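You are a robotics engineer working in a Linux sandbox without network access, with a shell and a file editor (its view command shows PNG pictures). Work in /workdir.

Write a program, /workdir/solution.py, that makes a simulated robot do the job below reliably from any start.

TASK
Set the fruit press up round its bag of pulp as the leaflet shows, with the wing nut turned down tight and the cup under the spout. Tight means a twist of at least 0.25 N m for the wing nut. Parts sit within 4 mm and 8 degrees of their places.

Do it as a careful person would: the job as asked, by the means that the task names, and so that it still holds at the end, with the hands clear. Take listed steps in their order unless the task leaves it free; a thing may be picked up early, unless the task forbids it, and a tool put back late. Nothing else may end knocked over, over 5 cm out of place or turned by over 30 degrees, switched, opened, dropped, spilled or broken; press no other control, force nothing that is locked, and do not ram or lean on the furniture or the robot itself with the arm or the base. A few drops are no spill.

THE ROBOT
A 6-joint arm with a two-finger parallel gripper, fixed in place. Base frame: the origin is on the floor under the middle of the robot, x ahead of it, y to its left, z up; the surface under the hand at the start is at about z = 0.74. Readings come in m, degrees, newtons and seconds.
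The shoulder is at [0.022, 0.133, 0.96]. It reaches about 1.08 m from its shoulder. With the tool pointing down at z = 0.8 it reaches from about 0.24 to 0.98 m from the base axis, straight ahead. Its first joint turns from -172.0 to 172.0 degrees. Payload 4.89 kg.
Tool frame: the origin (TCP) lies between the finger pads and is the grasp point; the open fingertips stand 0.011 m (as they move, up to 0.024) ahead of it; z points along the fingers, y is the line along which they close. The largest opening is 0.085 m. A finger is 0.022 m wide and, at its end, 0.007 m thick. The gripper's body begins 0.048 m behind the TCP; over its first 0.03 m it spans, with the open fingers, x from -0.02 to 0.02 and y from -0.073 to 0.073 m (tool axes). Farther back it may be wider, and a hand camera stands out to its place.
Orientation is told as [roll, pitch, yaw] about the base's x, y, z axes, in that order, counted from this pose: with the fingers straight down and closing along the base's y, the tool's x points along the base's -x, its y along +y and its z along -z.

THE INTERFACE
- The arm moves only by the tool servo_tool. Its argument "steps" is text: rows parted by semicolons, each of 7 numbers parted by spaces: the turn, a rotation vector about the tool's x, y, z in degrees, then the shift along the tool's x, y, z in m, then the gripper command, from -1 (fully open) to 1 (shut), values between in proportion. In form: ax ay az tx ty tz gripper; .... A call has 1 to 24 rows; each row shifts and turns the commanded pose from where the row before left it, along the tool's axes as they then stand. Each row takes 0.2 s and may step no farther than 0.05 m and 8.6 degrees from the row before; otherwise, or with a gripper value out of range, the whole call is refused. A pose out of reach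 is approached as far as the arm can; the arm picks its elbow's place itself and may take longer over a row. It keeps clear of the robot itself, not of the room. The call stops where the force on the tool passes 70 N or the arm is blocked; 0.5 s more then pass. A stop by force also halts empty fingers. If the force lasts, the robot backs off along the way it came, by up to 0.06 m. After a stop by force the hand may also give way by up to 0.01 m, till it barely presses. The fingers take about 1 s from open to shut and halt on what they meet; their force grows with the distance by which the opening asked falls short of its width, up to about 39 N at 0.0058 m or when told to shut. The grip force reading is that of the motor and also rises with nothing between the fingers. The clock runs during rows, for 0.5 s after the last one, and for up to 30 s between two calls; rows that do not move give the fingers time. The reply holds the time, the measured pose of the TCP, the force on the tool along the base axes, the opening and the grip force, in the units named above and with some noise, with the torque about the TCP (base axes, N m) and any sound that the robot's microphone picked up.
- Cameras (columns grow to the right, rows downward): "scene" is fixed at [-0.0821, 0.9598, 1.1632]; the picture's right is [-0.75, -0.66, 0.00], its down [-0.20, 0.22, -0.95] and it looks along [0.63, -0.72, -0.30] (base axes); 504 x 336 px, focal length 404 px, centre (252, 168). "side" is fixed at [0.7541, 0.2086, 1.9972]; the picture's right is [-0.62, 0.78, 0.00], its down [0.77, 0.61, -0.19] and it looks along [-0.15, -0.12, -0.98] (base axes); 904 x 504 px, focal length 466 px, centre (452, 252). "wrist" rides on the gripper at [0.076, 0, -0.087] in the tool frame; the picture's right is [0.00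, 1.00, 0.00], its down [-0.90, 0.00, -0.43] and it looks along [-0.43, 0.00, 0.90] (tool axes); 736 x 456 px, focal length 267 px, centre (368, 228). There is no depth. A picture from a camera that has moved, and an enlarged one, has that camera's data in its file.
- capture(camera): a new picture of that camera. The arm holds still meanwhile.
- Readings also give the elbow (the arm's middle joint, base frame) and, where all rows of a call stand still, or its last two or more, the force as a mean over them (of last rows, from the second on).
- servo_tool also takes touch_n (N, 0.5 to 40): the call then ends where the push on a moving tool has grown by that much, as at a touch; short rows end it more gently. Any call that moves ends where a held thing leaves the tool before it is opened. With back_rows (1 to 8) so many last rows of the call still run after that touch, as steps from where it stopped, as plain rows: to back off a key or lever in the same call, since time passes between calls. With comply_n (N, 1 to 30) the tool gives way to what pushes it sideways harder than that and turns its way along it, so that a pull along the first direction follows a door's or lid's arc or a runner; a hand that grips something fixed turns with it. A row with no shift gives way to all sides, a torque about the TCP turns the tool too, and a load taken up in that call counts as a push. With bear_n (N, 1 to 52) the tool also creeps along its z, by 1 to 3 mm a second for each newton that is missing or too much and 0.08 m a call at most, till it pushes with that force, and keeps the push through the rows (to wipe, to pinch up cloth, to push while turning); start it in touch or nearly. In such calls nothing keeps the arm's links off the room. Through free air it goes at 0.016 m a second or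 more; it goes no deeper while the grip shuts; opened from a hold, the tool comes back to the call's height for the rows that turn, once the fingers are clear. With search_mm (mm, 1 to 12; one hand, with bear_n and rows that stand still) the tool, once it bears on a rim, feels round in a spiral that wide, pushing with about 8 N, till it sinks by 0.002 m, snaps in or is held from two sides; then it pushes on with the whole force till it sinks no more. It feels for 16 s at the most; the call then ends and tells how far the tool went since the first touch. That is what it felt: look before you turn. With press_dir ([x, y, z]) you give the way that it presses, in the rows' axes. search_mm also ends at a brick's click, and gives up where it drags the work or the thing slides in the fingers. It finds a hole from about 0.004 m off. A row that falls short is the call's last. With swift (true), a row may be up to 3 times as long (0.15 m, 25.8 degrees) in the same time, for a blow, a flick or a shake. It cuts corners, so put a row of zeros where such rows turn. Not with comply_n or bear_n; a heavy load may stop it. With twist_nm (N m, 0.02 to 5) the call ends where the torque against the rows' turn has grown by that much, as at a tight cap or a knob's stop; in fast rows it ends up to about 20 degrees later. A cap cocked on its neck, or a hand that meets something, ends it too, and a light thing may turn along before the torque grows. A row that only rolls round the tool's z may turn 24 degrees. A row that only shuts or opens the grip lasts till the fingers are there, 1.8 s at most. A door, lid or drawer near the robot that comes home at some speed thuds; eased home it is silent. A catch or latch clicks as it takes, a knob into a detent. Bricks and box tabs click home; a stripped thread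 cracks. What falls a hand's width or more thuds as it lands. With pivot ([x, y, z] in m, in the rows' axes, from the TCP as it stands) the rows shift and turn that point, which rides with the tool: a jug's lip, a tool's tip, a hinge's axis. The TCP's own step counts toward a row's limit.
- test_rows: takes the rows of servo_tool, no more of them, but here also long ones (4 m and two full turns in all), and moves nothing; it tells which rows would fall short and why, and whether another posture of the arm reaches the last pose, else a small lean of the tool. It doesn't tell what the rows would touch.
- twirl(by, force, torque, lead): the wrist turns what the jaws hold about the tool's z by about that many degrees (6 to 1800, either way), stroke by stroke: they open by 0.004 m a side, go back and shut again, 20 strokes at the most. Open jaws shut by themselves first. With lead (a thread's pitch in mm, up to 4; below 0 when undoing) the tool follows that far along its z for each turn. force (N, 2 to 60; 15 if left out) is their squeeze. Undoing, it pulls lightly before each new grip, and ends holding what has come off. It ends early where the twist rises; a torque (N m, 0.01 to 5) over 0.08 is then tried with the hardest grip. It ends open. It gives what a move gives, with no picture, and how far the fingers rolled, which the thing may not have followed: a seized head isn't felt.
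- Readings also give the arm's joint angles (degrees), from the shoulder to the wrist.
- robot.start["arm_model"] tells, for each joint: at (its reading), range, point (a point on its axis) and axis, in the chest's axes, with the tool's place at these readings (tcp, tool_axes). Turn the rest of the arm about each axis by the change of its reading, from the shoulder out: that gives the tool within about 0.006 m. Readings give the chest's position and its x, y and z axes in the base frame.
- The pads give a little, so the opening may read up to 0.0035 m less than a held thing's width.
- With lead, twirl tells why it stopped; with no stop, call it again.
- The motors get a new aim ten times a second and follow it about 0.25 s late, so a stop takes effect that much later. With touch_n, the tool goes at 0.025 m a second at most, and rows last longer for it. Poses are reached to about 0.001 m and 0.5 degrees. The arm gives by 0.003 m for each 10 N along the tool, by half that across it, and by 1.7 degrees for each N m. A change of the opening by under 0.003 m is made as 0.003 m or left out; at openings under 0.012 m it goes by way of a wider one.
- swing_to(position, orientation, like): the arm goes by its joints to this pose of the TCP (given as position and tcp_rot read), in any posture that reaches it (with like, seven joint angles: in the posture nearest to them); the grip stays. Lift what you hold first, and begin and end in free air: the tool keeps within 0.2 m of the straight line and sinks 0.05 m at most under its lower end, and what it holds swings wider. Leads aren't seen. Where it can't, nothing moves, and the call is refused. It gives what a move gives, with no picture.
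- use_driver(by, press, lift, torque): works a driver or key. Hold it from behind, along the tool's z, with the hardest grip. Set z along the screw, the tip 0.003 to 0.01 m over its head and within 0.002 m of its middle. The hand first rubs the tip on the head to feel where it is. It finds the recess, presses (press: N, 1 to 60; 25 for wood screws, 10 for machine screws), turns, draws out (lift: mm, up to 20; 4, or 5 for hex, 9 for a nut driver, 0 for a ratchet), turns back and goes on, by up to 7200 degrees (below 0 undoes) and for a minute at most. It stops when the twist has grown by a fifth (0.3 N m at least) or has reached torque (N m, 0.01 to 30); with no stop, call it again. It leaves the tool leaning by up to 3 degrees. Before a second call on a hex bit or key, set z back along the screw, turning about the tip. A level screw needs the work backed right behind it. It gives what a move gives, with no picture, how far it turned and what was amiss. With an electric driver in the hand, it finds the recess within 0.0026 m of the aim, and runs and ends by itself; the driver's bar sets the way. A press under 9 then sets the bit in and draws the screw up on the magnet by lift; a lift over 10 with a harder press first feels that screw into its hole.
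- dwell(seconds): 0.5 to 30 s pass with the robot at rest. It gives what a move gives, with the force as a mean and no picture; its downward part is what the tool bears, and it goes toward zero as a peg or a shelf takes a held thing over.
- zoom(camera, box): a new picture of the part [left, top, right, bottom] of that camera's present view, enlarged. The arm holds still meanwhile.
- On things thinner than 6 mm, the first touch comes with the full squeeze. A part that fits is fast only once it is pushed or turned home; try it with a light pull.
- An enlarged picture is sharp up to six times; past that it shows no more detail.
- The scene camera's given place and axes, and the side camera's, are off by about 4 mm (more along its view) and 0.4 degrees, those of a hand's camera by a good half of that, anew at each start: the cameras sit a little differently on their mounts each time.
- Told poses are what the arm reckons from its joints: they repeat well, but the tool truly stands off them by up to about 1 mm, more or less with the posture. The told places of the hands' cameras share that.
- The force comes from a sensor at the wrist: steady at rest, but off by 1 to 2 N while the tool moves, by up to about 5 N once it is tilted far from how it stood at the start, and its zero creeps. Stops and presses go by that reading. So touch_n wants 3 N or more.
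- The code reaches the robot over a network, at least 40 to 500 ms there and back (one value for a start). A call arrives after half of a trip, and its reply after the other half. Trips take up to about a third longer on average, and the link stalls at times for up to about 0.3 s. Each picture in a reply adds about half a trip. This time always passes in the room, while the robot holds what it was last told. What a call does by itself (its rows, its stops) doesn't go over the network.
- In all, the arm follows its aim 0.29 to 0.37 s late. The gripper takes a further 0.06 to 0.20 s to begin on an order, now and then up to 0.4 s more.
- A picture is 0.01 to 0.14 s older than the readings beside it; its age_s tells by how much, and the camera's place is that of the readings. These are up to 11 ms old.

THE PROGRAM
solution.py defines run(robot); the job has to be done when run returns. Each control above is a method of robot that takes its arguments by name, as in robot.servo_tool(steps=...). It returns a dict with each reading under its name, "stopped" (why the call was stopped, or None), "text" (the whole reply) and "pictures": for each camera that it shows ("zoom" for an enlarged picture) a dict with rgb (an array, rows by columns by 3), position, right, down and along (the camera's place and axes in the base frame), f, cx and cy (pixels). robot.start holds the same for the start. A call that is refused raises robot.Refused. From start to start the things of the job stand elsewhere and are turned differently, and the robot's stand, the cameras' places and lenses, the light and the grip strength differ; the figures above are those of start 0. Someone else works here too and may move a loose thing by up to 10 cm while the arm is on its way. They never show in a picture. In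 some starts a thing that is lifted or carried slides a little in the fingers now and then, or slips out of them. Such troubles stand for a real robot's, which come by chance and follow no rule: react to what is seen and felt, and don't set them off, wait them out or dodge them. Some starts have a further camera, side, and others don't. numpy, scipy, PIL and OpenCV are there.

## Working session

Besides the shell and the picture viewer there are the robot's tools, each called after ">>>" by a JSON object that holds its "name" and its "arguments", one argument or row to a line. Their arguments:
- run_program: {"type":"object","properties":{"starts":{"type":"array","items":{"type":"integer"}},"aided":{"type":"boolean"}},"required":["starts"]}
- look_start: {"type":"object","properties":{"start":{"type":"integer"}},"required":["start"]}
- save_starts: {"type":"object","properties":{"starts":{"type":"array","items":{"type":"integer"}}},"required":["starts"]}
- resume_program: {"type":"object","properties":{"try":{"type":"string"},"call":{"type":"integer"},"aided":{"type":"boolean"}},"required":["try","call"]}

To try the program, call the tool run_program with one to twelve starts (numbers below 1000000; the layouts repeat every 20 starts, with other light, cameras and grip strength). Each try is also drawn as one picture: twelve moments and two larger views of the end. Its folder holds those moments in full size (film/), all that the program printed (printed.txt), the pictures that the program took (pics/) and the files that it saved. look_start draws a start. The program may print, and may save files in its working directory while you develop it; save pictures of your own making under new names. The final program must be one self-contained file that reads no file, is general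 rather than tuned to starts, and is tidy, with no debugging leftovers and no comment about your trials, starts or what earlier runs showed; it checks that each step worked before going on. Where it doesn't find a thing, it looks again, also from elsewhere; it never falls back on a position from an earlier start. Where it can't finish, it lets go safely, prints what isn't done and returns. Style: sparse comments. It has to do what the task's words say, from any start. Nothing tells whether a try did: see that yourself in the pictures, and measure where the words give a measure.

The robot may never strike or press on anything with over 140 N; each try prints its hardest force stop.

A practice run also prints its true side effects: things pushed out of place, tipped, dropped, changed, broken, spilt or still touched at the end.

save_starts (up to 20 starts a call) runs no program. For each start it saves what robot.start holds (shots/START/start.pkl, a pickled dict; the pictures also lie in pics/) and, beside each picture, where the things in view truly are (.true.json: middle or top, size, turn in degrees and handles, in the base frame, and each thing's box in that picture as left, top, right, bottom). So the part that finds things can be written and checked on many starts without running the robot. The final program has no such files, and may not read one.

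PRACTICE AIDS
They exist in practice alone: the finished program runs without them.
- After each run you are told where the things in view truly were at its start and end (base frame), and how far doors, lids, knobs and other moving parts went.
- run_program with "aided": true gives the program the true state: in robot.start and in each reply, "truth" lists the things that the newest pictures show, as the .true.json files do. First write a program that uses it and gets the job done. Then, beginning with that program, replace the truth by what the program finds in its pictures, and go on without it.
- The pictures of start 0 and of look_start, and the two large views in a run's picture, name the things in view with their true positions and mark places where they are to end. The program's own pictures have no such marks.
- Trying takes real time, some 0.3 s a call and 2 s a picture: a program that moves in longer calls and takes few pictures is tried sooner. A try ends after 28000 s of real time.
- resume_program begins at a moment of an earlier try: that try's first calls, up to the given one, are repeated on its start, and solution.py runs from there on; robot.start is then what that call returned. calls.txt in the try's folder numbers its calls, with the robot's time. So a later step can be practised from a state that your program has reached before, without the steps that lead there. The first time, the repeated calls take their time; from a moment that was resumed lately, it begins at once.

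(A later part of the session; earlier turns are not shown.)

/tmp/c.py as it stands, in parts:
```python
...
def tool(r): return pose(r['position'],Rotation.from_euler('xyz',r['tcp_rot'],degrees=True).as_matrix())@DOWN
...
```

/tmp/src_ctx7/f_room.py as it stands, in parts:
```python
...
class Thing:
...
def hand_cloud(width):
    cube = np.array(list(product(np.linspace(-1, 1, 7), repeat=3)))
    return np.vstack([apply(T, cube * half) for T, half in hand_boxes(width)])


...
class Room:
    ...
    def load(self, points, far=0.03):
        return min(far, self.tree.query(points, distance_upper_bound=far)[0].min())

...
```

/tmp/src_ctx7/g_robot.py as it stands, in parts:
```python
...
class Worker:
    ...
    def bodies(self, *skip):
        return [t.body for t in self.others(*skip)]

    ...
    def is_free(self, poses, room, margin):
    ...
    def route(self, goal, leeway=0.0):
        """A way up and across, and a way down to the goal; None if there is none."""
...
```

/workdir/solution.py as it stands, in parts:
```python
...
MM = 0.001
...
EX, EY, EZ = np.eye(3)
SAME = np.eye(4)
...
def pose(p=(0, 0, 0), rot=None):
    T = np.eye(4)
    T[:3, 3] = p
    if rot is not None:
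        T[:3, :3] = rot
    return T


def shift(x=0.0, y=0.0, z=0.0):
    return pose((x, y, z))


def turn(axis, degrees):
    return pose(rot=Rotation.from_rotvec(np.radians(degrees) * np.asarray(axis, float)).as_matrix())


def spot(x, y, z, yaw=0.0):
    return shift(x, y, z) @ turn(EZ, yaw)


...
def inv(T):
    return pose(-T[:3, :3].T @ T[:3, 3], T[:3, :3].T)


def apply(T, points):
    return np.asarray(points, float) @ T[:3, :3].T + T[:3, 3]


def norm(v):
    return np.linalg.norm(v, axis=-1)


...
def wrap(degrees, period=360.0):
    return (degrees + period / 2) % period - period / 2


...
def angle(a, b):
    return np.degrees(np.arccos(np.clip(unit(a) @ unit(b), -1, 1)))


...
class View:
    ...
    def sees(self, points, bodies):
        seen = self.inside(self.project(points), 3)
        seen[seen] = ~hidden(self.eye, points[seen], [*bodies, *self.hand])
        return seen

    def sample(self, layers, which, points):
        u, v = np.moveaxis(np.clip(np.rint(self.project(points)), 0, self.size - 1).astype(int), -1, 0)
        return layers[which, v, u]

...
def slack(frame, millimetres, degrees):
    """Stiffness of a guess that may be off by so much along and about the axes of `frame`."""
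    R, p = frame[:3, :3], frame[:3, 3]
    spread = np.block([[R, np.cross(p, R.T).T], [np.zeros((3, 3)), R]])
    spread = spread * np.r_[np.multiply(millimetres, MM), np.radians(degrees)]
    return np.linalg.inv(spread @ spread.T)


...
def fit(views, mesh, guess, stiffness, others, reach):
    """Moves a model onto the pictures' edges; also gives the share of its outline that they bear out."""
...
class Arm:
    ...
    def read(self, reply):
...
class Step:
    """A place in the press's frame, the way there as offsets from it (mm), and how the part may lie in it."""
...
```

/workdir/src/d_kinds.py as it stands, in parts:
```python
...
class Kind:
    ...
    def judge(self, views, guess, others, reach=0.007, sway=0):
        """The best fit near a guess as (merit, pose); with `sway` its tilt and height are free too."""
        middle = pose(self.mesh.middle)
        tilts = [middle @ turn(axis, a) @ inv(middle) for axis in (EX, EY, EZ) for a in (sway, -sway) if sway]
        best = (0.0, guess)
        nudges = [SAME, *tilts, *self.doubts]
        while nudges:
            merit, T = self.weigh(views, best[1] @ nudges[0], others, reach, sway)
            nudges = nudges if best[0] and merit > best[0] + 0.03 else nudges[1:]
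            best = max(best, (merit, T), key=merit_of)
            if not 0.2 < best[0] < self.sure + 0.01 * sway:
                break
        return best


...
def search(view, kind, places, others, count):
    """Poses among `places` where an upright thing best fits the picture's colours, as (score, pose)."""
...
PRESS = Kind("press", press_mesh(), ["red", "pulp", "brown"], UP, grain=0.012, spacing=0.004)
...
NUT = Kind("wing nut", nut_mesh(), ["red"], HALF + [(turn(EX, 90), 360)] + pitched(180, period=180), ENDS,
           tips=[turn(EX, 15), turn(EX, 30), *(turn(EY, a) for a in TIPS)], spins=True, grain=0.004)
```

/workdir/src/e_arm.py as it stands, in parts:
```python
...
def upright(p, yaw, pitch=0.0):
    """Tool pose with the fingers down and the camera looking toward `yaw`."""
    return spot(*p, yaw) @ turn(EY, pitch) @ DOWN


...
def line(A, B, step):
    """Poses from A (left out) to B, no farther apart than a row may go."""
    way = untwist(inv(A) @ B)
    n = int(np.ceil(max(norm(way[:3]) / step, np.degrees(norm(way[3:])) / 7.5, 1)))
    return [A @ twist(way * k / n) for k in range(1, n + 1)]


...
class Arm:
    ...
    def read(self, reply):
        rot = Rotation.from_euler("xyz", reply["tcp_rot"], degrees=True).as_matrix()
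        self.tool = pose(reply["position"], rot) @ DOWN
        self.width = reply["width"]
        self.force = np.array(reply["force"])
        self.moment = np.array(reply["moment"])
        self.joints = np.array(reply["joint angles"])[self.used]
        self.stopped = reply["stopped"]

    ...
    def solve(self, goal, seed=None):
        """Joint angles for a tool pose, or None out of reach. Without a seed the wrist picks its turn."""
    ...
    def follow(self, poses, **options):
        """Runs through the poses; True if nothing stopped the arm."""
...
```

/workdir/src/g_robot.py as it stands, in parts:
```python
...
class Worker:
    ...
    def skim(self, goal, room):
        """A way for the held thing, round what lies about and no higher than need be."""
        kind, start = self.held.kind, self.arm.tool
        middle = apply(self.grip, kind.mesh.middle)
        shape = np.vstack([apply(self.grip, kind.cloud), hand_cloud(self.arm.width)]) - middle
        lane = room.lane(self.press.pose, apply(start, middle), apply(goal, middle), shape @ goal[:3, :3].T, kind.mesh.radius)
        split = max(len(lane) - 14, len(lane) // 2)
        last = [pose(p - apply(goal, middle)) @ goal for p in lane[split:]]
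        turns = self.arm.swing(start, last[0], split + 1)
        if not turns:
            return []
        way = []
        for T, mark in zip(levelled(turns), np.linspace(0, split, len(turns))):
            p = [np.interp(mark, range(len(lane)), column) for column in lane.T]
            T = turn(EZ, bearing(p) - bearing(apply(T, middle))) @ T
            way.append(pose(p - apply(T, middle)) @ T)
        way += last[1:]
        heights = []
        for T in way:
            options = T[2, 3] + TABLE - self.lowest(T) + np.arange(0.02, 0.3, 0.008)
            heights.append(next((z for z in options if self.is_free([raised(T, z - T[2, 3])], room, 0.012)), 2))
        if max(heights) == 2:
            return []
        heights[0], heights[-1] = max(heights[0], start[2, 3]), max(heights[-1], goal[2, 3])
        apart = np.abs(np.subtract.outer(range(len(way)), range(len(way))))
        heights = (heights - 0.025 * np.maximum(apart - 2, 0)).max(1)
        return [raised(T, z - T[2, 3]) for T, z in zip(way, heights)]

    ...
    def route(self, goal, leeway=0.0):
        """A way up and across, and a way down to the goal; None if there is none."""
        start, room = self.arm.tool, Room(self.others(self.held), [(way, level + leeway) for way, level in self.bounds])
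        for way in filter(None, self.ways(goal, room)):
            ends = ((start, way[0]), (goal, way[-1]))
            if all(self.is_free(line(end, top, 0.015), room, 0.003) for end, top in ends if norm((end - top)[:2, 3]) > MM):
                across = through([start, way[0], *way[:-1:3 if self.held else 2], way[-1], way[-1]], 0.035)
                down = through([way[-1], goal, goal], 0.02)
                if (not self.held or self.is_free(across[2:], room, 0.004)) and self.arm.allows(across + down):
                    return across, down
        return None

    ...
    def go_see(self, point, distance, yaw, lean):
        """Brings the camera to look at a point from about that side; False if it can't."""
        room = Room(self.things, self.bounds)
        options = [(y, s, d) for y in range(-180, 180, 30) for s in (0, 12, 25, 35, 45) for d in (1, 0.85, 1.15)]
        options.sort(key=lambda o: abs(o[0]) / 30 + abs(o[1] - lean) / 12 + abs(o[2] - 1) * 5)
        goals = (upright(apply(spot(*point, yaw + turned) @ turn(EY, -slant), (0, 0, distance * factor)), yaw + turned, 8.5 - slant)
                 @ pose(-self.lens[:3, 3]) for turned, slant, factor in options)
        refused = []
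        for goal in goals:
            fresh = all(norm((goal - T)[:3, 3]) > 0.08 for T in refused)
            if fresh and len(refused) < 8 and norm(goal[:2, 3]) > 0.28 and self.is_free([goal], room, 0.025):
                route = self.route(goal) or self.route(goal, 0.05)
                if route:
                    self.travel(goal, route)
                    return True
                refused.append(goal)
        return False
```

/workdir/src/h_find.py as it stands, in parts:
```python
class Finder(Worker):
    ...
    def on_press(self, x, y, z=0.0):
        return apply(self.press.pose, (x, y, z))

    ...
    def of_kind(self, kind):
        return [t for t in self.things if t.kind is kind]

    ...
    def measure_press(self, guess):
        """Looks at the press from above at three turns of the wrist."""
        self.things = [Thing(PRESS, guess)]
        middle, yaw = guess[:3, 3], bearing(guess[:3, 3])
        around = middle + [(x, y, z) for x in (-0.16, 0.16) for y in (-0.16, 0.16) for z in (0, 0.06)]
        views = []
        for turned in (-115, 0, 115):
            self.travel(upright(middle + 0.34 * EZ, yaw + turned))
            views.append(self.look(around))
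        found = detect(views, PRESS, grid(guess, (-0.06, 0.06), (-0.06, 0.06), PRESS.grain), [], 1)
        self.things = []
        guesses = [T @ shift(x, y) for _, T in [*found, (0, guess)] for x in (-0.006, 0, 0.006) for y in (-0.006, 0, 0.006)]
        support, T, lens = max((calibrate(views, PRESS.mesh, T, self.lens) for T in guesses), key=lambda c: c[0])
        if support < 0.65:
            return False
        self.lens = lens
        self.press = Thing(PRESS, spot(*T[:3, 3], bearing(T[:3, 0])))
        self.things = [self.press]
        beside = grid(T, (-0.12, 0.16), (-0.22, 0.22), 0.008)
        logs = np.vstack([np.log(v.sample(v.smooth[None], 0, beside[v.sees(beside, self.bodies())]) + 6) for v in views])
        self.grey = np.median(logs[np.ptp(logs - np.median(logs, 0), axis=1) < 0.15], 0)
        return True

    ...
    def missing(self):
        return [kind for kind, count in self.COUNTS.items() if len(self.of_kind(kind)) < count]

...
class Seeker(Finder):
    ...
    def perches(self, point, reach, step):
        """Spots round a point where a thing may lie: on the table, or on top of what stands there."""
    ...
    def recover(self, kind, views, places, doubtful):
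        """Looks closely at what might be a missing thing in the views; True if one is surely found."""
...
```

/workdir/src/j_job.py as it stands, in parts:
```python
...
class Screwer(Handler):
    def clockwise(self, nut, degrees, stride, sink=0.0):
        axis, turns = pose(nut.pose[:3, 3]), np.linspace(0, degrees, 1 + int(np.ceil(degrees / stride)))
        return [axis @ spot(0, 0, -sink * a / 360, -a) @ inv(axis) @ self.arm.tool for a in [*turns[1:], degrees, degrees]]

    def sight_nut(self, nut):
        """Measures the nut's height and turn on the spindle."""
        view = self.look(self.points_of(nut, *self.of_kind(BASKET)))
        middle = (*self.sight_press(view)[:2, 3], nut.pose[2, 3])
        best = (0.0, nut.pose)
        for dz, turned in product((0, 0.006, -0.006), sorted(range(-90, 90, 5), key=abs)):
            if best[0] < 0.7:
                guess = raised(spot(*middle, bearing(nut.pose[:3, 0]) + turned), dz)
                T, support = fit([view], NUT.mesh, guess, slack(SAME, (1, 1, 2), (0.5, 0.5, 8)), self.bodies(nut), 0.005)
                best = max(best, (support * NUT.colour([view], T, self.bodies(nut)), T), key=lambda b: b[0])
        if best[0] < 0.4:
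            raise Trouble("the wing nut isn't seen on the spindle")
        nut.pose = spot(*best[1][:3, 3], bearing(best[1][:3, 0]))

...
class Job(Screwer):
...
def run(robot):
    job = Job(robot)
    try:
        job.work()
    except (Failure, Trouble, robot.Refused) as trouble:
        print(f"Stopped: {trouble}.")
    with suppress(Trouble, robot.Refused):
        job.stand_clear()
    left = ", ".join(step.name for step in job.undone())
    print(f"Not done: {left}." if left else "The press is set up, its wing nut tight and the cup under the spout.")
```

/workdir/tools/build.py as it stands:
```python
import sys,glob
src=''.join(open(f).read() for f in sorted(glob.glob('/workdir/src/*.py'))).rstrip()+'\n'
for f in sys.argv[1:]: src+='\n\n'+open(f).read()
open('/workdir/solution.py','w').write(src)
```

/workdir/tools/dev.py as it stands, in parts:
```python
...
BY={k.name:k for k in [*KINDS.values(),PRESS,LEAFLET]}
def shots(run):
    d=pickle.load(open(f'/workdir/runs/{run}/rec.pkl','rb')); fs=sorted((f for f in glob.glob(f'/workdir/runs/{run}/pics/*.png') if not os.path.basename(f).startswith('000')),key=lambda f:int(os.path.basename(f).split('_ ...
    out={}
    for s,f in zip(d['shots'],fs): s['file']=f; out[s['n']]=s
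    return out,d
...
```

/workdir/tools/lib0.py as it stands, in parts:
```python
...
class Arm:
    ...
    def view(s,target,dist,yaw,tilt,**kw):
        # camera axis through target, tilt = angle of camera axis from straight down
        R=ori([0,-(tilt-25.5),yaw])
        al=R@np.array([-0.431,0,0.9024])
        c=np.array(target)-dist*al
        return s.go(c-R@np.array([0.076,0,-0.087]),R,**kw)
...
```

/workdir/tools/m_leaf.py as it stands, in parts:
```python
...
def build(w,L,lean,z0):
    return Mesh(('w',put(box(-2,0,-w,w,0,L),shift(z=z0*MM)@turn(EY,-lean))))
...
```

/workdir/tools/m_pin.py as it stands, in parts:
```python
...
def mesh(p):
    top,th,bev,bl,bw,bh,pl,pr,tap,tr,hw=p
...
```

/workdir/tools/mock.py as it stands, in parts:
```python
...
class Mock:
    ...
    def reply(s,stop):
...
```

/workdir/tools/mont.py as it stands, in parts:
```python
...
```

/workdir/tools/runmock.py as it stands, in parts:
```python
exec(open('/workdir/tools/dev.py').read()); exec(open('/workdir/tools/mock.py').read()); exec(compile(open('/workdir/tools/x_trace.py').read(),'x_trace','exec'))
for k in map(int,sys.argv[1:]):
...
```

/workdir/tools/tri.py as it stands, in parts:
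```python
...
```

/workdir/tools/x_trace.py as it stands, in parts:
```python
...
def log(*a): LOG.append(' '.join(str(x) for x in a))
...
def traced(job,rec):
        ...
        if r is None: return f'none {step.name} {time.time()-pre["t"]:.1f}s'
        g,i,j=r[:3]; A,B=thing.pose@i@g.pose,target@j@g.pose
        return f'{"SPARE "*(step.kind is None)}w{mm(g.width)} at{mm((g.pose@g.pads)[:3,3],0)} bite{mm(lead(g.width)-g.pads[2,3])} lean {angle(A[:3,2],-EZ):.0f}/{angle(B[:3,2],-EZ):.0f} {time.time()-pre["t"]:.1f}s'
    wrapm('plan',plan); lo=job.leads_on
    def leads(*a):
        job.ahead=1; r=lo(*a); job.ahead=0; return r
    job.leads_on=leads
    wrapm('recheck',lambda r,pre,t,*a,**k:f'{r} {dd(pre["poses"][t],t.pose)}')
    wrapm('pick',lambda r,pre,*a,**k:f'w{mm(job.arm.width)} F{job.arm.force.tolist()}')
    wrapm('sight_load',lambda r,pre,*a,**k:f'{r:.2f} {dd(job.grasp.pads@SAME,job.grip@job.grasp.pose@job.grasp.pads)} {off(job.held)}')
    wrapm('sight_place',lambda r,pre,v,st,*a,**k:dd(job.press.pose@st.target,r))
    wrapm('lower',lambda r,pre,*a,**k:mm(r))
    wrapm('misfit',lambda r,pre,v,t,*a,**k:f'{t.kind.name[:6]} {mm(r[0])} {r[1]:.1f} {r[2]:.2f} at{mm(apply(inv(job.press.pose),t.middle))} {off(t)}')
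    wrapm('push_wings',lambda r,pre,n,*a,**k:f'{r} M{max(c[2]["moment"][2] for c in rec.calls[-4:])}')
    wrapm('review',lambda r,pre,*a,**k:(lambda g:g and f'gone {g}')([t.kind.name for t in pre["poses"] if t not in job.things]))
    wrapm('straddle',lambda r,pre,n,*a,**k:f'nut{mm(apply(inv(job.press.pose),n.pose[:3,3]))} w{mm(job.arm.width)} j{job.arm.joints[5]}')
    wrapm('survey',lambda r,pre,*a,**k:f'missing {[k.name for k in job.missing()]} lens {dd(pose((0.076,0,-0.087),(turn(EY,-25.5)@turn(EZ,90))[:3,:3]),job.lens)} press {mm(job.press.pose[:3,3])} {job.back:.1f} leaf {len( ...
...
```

View /workdir/v/leaf.jpg

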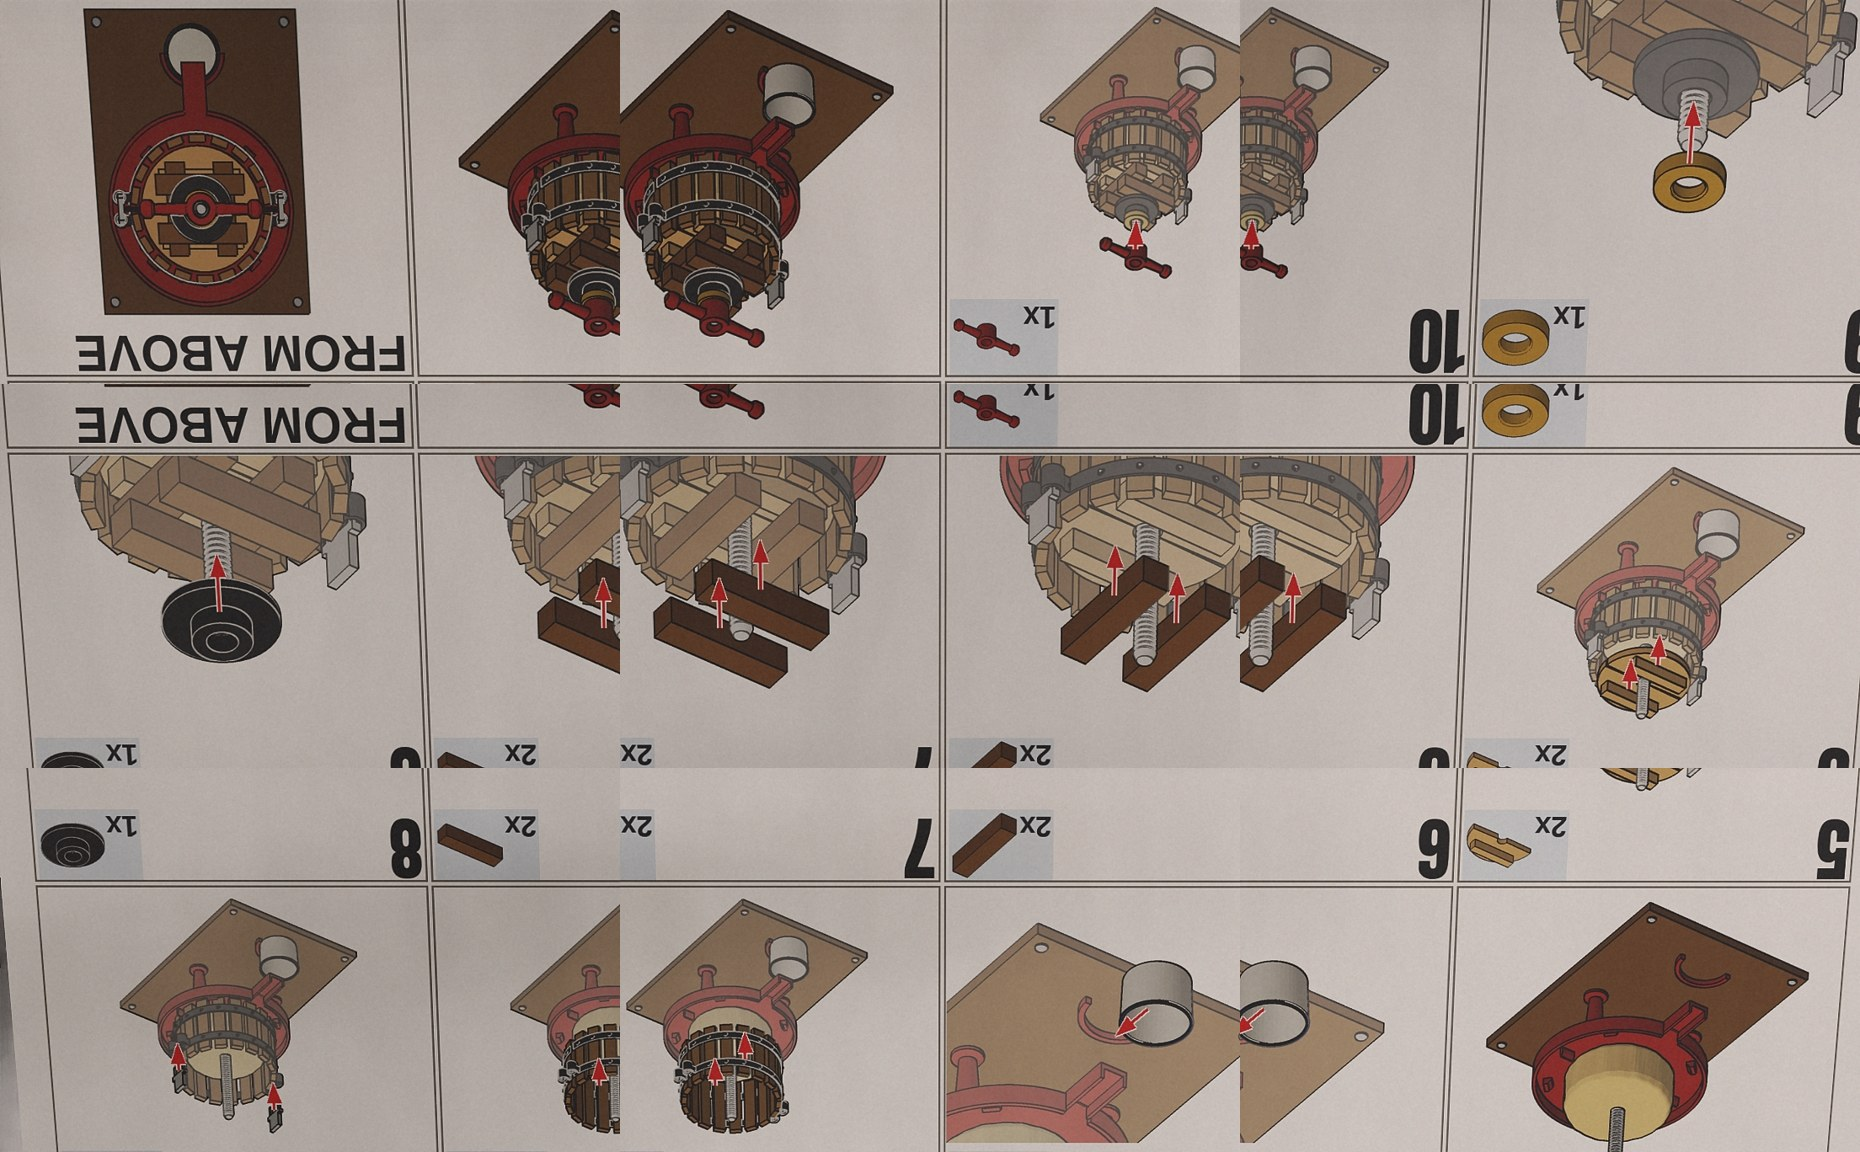

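```bash
cd /workdir && export OMP_NUM_THREADS=1 && python3 tools/build.py && cat tools/dev.py | head -60 && tail -5 runs/023_start73/log.txt | cut -c1-200
```

```text
import sys,pickle,json,glob,time,os
sys.path.insert(0,'/workdir/tools')
for f in sorted(glob.glob('/workdir/src/*.py')): exec(compile(open(f).read(),f,'exec'))
from tri import load
from mont import mont
np.set_printoptions(precision=4,suppress=True,linewidth=160)
KINDS={'basket half':BASKET,'locking pin':PIN,'half moon plate':PLATE,'press block':BLOCK,'pressure disc':DISC,'thrust washer':WASHER,'enamel cup':CUP,'wing nut':NUT,'pin holder':HOLDER}
def truepose(t):
    k=KINDS[t['name']]; x,y,z=t['centre']; z0=t['foot_top_z'][0]
    if k is BASKET: return k,spot(x,y,z0,t['yaw']+90)@shift(-0.0385)
    if k is PLATE: return k,spot(x,y,z0,t['yaw']+90)@shift(-0.031)
    if k is PIN: return k,spot(x,y,z0+0.019,t['yaw']+90)
    return k,spot(x,y,z0,t['yaw'])
def draw(v,bodies,s=1,others=True):
    im=cv2.resize(np.clip(v.smooth[:,:,::-1],0,255).astype(np.uint8),None,fx=s,fy=s,interpolation=cv2.INTER_CUBIC)
    for i,(m,T) in enumerate(bodies):
        p,a,r=v.outline(m,T,bodies[:i]+bodies[i+1:] if others else (),count=900)
        for q in (v.project(apply(T,p))+0.5)*s-0.5: cv2.circle(im,(int(q[0]*16),int(q[1]*16)),6,(0,255,0),-1,cv2.LINE_AA,4)
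    return im
BY={k.name:k for k in [*KINDS.values(),PRESS,LEAFLET]}
def shots(run):
    d=pickle.load(open(f'/workdir/runs/{run}/rec.pkl','rb')); fs=sorted((f for f in glob.glob(f'/workdir/runs/{run}/pics/*.png') if not os.path.basename(f).startswith('000')),key=lambda f:int(os.path.basename(f).split('_')[0]))
    out={}
    for s,f in zip(d['shots'],fs): s['file']=f; out[s['n']]=s
    return out,d
L0=pose((0.076,0,-0.087),(turn(EY,-25.5)@turn(EZ,90))[:3,:3])
def viewof(s,lens=None):
    p=load(s['file'])
    if lens is None: lens=s['lens'] if 'lens' in s else inv(s['tool'])@camera_of(p)@s['mount']
    return View(p,s['tool'],s['width'],lens,s['grey'])
def bodiesof(s): return [(BY[n].mesh,T) for n,T in s['things']]
         ~~~~~~~~^^
  File "solution.py", line 2059, in work
    raise Failure(f"the {step.name} doesn't get into its place")
<run_path>.Failure: the front upper block doesn't get into its place
```

```bash
cd /workdir && cat > tools/lint.py <<'E'
import ast,re,sys,collections
src=open('/workdir/solution.py').read(); tree=ast.parse(src)
uses=collections.Counter()
for n in ast.walk(tree):
    if isinstance(n,ast.Name) and isinstance(n.ctx,ast.Load): uses[n.id]+=1
    if isinstance(n,ast.Attribute) and isinstance(n.ctx,ast.Load): uses[n.attr]+=1
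for n in ast.walk(tree):
    if isinstance(n,(ast.FunctionDef,ast.ClassDef)) and not uses[n.name] and n.name not in('run','__init__'): print('unused def',n.name,n.lineno)
    if isinstance(n,(ast.Import,ast.ImportFrom)):
        for a in n.names:
            if not uses[(a.asname or a.name)]: print('unused import',a.name)
    if isinstance(n,ast.Attribute) and isinstance(n.ctx,ast.Store) and not uses[n.attr]: print('unused attr',n.attr,n.lineno)
    if isinstance(n,ast.FunctionDef):
        loads={m.id for m in ast.walk(n) if isinstance(m,ast.Name) and isinstance(m.ctx,ast.Load)}
        for m in ast.walk(n):
            if isinstance(m,ast.Name) and isinstance(m.ctx,ast.Store) and m.id not in loads and m.id!='_': print('unused local',n.name,m.id,m.lineno)
        for a in n.args.args:
            if a.arg not in loads and a.arg!='self': print('unused arg',n.name,a.arg)
for n in tree.body:
    if isinstance(n,ast.Assign):
        for m in ast.walk(n):
            if isinstance(m,ast.Name) and isinstance(m.ctx,ast.Store) and not uses[m.id]: print('unused global',m.id)
L=src.split('\n')
print('lines',len(L),'>120:',sum(len(l)>120 for l in L),'>130:',sum(len(l)>130 for l in L))
for i,l in enumerate(L):
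    if len(l)>120: print(i+1,len(l),l.strip()[:200])
    if l.startswith('# ---') and (L[i-1] or L[i-2] or not L[i-3]): print('spacing before',i+1,l[-30:])
print('blank runs',[m.start() for m in re.finditer(r'\n{4,}',src)])
E
python3 tools/build.py; python3 tools/lint.py
```

```text
unused attr force 829
lines 2090 >120: 15 >130: 1
spacing before 502 --------------- finding things
647 126 guesses = sorted((g for view in views for g in search(view, kind, places, others, count + 2)), key=merit_of, reverse=True)
spacing before 757 ---------------------- the arm
991 123 np.maximum.at(under, tuple(30 - np.rint(load @ press[:3, :2] / cell).astype(int).T), load[:, 2].min() - load[:, 2])
1167 125 return next((U for U in (pose(d * inward) @ T for d in (0, 0.02, 0.05, 0.1)) if self.arm.solve(U) is not None), None)
1186 126 lane = room.lane(self.press.pose, apply(start, middle), apply(goal, middle), shape @ goal[:3, :3].T, kind.mesh.radius)
1225 123 if all(self.is_free(line(end, top, 0.015), room, 0.003) for end, top in ends if norm((end - top)[:2, 3]) > MM):
1263 132 goals = (upright(apply(spot(*point, yaw + turned) @ turn(EY, -slant), (0, 0, distance * factor)), yaw + turned, 8.5 - slant)
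1328 124 guesses = [T @ shift(x, y) for _, T in [*found, (0, guess)] for x in (-0.006, 0, 0.006) for y in (-0.006, 0, 0.006)]
1336 121 logs = np.vstack([np.log(v.sample(v.smooth[None], 0, beside[v.sees(beside, self.bodies())]) + 6) for v in views])
1466 121 showing = [v for v in views if v.sees(points, others).mean() > 0.85 and angle(v.eye - thing.middle, EZ) < 45]
1481 125 while kind in self.missing() and self.recover(kind, views, self.perches(p, reach + 0.04, kind.grain), tried):
1506 126 wrist = wrap(np.degrees(np.arctan2(-tools[..., 0, 1], tools[..., 1, 1]) - np.arctan2(tools[..., 1, 3], tools[..., 0, 3])))
1619 128 yield Step("spare place", None, p / MM, 0, [(0, 0, 25)], [T @ twin for T in turns for twin in thing.kind.twins])
1737 121 arm.follow(line(arm.tool, pose(way) @ arm.tool, 0.0052), bear_n=6, press_dir=(-arm.tool[2, :3]).tolist())
1871 123 return [axis @ spot(0, 0, -sink * a / 360, -a) @ inv(axis) @ self.arm.tool for a in [*turns[1:], degrees, degrees]]
1881 121 T, support = fit([view], NUT.mesh, guess, slack(SAME, (1, 1, 2), (0.5, 0.5, 8)), self.bodies(nut), 0.005)
blank runs [21260]
```

```bash
cd /workdir && export OMP_NUM_THREADS=1 && cp -r src /tmp/src_before_tidy && python3 - <<'E'
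import glob
def sub(f,old,new):
    p='/workdir/src/'+f; s=open(p).read(); assert s.count(old)==1,(f,old,s.count(old)); open(p,'w').write(s.replace(old,new))
sub('e_arm.py','        self.force = np.array(reply["force"])\n','')
sub('d_kinds.py','''    guesses = sorted((g for view in views for g in search(view, kind, places, others, count + 2)), key=merit_of, reverse=True)
''','''    guesses = [guess for view in views for guess in search(view, kind, places, others, count + 2)]
    guesses.sort(key=merit_of, reverse=True)
''')
sub('f_room.py','''        np.maximum.at(under, tuple(30 - np.rint(load @ press[:3, :2] / cell).astype(int).T), load[:, 2].min() - load[:, 2])
''','''        footprint = tuple(30 - np.rint(load @ press[:3, :2] / cell).astype(int).T)
        np.maximum.at(under, footprint, load[:, 2].min() - load[:, 2])
''')
sub('g_robot.py','''        return next((U for U in (pose(d * inward) @ T for d in (0, 0.02, 0.05, 0.1)) if self.arm.solve(U) is not None), None)
''','''        options = (pose(d * inward) @ T for d in (0, 0.02, 0.05, 0.1))
        return next((U for U in options if self.arm.solve(U) is not None), None)
''')
sub('g_robot.py','''        shape = np.vstack([apply(self.grip, kind.cloud), hand_cloud(self.arm.width)]) - middle
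        lane = room.lane(self.press.pose, apply(start, middle), apply(goal, middle), shape @ goal[:3, :3].T, kind.mesh.radius)
''','''        shape = (np.vstack([apply(self.grip, kind.cloud), hand_cloud(self.arm.width)]) - middle) @ goal[:3, :3].T
        lane = room.lane(self.press.pose, apply(start, middle), apply(goal, middle), shape, kind.mesh.radius)
''')
sub('g_robot.py','''            ends = ((start, way[0]), (goal, way[-1]))
            if all(self.is_free(line(end, top, 0.015), room, 0.003) for end, top in ends if norm((end - top)[:2, 3]) > MM):
''','''            slanted = [(end, top) for end, top in ((start, way[0]), (goal, way[-1])) if norm((end - top)[:2, 3]) > MM]
            if all(self.is_free(line(end, top, 0.015), room, 0.003) for end, top in slanted):
''')
sub('g_robot.py','''        goals = (upright(apply(spot(*point, yaw + turned) @ turn(EY, -slant), (0, 0, distance * factor)), yaw + turned, 8.5 - slant)
                 @ pose(-self.lens[:3, 3]) for turned, slant, factor in options)
        refused = []
        for goal in goals:
''','''        refused = []
        for turned, slant, factor in options:
            eye = apply(spot(*point, yaw + turned) @ turn(EY, -slant), (0, 0, distance * factor))
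            goal = upright(eye, yaw + turned, 8.5 - slant) @ pose(-self.lens[:3, 3])
''')
sub('h_find.py','''        guesses = [T @ shift(x, y) for _, T in [*found, (0, guess)] for x in (-0.006, 0, 0.006) for y in (-0.006, 0, 0.006)]
''','''        guesses = [T @ shift(x, y) for _, T in [*found, (0, guess)] for x, y in product((-0.006, 0, 0.006), repeat=2)]
''')
sub('h_find.py','''        logs = np.vstack([np.log(v.sample(v.smooth[None], 0, beside[v.sees(beside, self.bodies())]) + 6) for v in views])
''','''        colours = np.vstack([v.sample(v.smooth[None], 0, beside[v.sees(beside, self.bodies())]) for v in views])
        logs = np.log(colours + 6)
''')
sub('h_find.py','''            showing = [v for v in views if v.sees(points, others).mean() > 0.85 and angle(v.eye - thing.middle, EZ) < 45]
''','''            steep = [view for view in views if angle(view.eye - thing.middle, EZ) < 45]
            showing = [view for view in steep if view.sees(points, others).mean() > 0.85]
''')
sub('h_find.py','''                while kind in self.missing() and self.recover(kind, views, self.perches(p, reach + 0.04, kind.grain), tried):
                    pass
''','''                while kind in self.missing():
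                    if not self.recover(kind, views, self.perches(p, reach + 0.04, kind.grain), tried):
                        break
''')
sub('i_hand.py','''    wrist = wrap(np.degrees(np.arctan2(-tools[..., 0, 1], tools[..., 1, 1]) - np.arctan2(tools[..., 1, 3], tools[..., 0, 3])))
''','''    facing, reaching = np.arctan2(-tools[..., 0, 1], tools[..., 1, 1]), np.arctan2(tools[..., 1, 3], tools[..., 0, 3])
    wrist = wrap(np.degrees(facing - reaching))
''')
sub('i_hand.py','''                yield Step("spare place", None, p / MM, 0, [(0, 0, 25)], [T @ twin for T in turns for twin in thing.kind.twins])
''','''                twins = [T @ twin for T in turns for twin in thing.kind.twins]
                yield Step("spare place", None, p / MM, 0, [(0, 0, 25)], twins)
''')
sub('i_hand.py','''                arm.follow(line(arm.tool, pose(way) @ arm.tool, 0.0052), bear_n=6, press_dir=(-arm.tool[2, :3]).tolist())
''','''                downward = (-arm.tool[2, :3]).tolist()
                arm.follow(line(arm.tool, pose(way) @ arm.tool, 0.0052), bear_n=6, press_dir=downward)
''')
sub('j_job.py','''        axis, turns = pose(nut.pose[:3, 3]), np.linspace(0, degrees, 1 + int(np.ceil(degrees / stride)))
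        return [axis @ spot(0, 0, -sink * a / 360, -a) @ inv(axis) @ self.arm.tool for a in [*turns[1:], degrees, degrees]]
''','''        axis = pose(nut.pose[:3, 3])
        turns = [*np.linspace(0, degrees, 1 + int(np.ceil(degrees / stride)))[1:], degrees, degrees]
        return [axis @ spot(0, 0, -sink * a / 360, -a) @ inv(axis) @ self.arm.tool for a in turns]
''')
sub('j_job.py','''        best = (0.0, nut.pose)
''','''        best, stiffness = (0.0, nut.pose), slack(SAME, (1, 1, 2), (0.5, 0.5, 8))
''')
sub('j_job.py','''fit([view], NUT.mesh, guess, slack(SAME, (1, 1, 2), (0.5, 0.5, 8)), self.bodies(nut), 0.005)''','''fit([view], NUT.mesh, guess, stiffness, self.bodies(nut), 0.005)''')
sub('j_job.py','key=lambda b: b[0])','key=merit_of)')
sub('h_find.py','key=lambda c: c[0])','key=merit_of)')
sub('j_job.py','''    except (Failure, Trouble, robot.Refused) as trouble:''','''    except Exception as trouble:''')
for f in glob.glob('/workdir/src/*.py'):
    s=open(f).read().strip('\n')+'\n'; open(f,'w').write(s)
open('/workdir/tools/build.py','w').write('''import sys,glob
src='\\n\\n'.join(open(f).read() for f in sorted(glob.glob('/workdir/src/*.py')))
for f in sys.argv[1:]: src+='\\n\\n'+open(f).read()
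open('/workdir/solution.py','w').write(src)
''')
p='/workdir/tools/x_trace.py'; s=open(p).read().replace(" F{job.arm.force.tolist()}",""); open(p,'w').write(s)
E
python3 tools/build.py; python3 tools/lint.py; cat tools/runmock.py; grep -n "force" tools/x_drop.py tools/mock.py | head
```

```text
lines 2099 >120: 0 >130: 0
blank runs []
exec(open('/workdir/tools/dev.py').read()); exec(open('/workdir/tools/mock.py').read()); exec(compile(open('/workdir/tools/x_trace.py').read(),'x_trace','exec'))
for k in map(int,sys.argv[1:]):
    os.makedirs(f'/tmp/mock{k}',exist_ok=True); os.chdir(f'/tmp/mock{k}'); LOG.clear(); t0=time.time(); m=Mock(k); job=run(m)
    print(k,f'done {sum(bool(t.step) for t in job.things)} t{m.t:.0f} calls{m.calls} pics{m.pics} real{time.time()-t0:.0f}',m.worst,flush=True)
tools/mock.py:14:        return {'position':s.tool[:3,3].copy(),'tcp_rot':Rotation.from_matrix((s.tool@DOWN)[:3,:3]).as_euler('xyz',degrees=True),'width':s.w,'force':[0,0,0],'moment':[0,0,max(0,getattr(s,'crank',0)-60)*.02],'joint angles':j,'stopped':stop,'clock':s.t,'grip_force':0,'text':''}
```

```bash
cd /workdir && export OMP_NUM_THREADS=1 && cat > /tmp/stuck.py <<'E'
exec(open('/workdir/tools/dev.py').read())
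S,d=shots('023_start73')
last=[c for c in d['calls'] if c[0]=='servo_tool'][-1][2]
class R:
    start=dict(d['start'])
    def test_rows(s,**k): return {}
st=pickle.load(open('/workdir/shots/13/start.pkl','rb'))
R.start['pictures']=st['pictures']
job=Job(R()); job.arm.read(last); print(job.arm.joints, job.arm.limits[5])
job.things=[Thing(BY[n],T) for n,T in d['things']]; job.press=job.of_kind(PRESS)[0]
print('solve',job.arm.solve(job.arm.tool,job.arm.joints))
r=job.route(upright(job.on_press(0,0.3,0.35),job.back)); print('route',r and (len(r[0]),len(r[1])))
E
python3 /tmp/stuck.py; timeout 550 python3 tools/runmock.py 3
```

```text
[-107.3   29.    58.6   84.1   89.3 -172.1] [-172.  172.]
solve [-107.3356   28.9849   58.6676   84.1138   89.3027 -172.028 ]
route (25, 2)
troubles: 0
3 done 14 t633 calls273 pics75 real141 (np.float64(-0.0035), 'wing nut', 264)
```

```bash
cd /workdir && python3 tools/build.py && cp solution.py tools/clean_024.py && tail -25 solution.py && grep -c "truth\|pickle\|open(" solution.py
```

```text
                if troubles[step] > PATIENCE:
                    raise
                self.let_go()
                self.shunned.clear()
                for thing in [t for t in self.loose() if t.kind is step.kind and not self.in_holder(t)]:
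                    self.forget(thing)

    def stand_clear(self):
        if self.held or self.trail:
            self.let_go()
        above = self.over(self.arm.tool, 0.33)
        if above is not None and self.is_free(line(self.arm.tool, above, 0.02)[1:], Room(self.things, []), 0.001):
            self.withdraw(above)


def run(robot):
    job = Job(robot)
    try:
        job.work()
    except Exception as trouble:
        print(f"Stopped: {trouble}.")
    with suppress(Trouble, robot.Refused):
        job.stand_clear()
    left = ", ".join(step.name for step in job.undone())
    print(f"Not done: {left}." if left else "The press is set up, its wing nut tight and the cup under the spout.")
0
```

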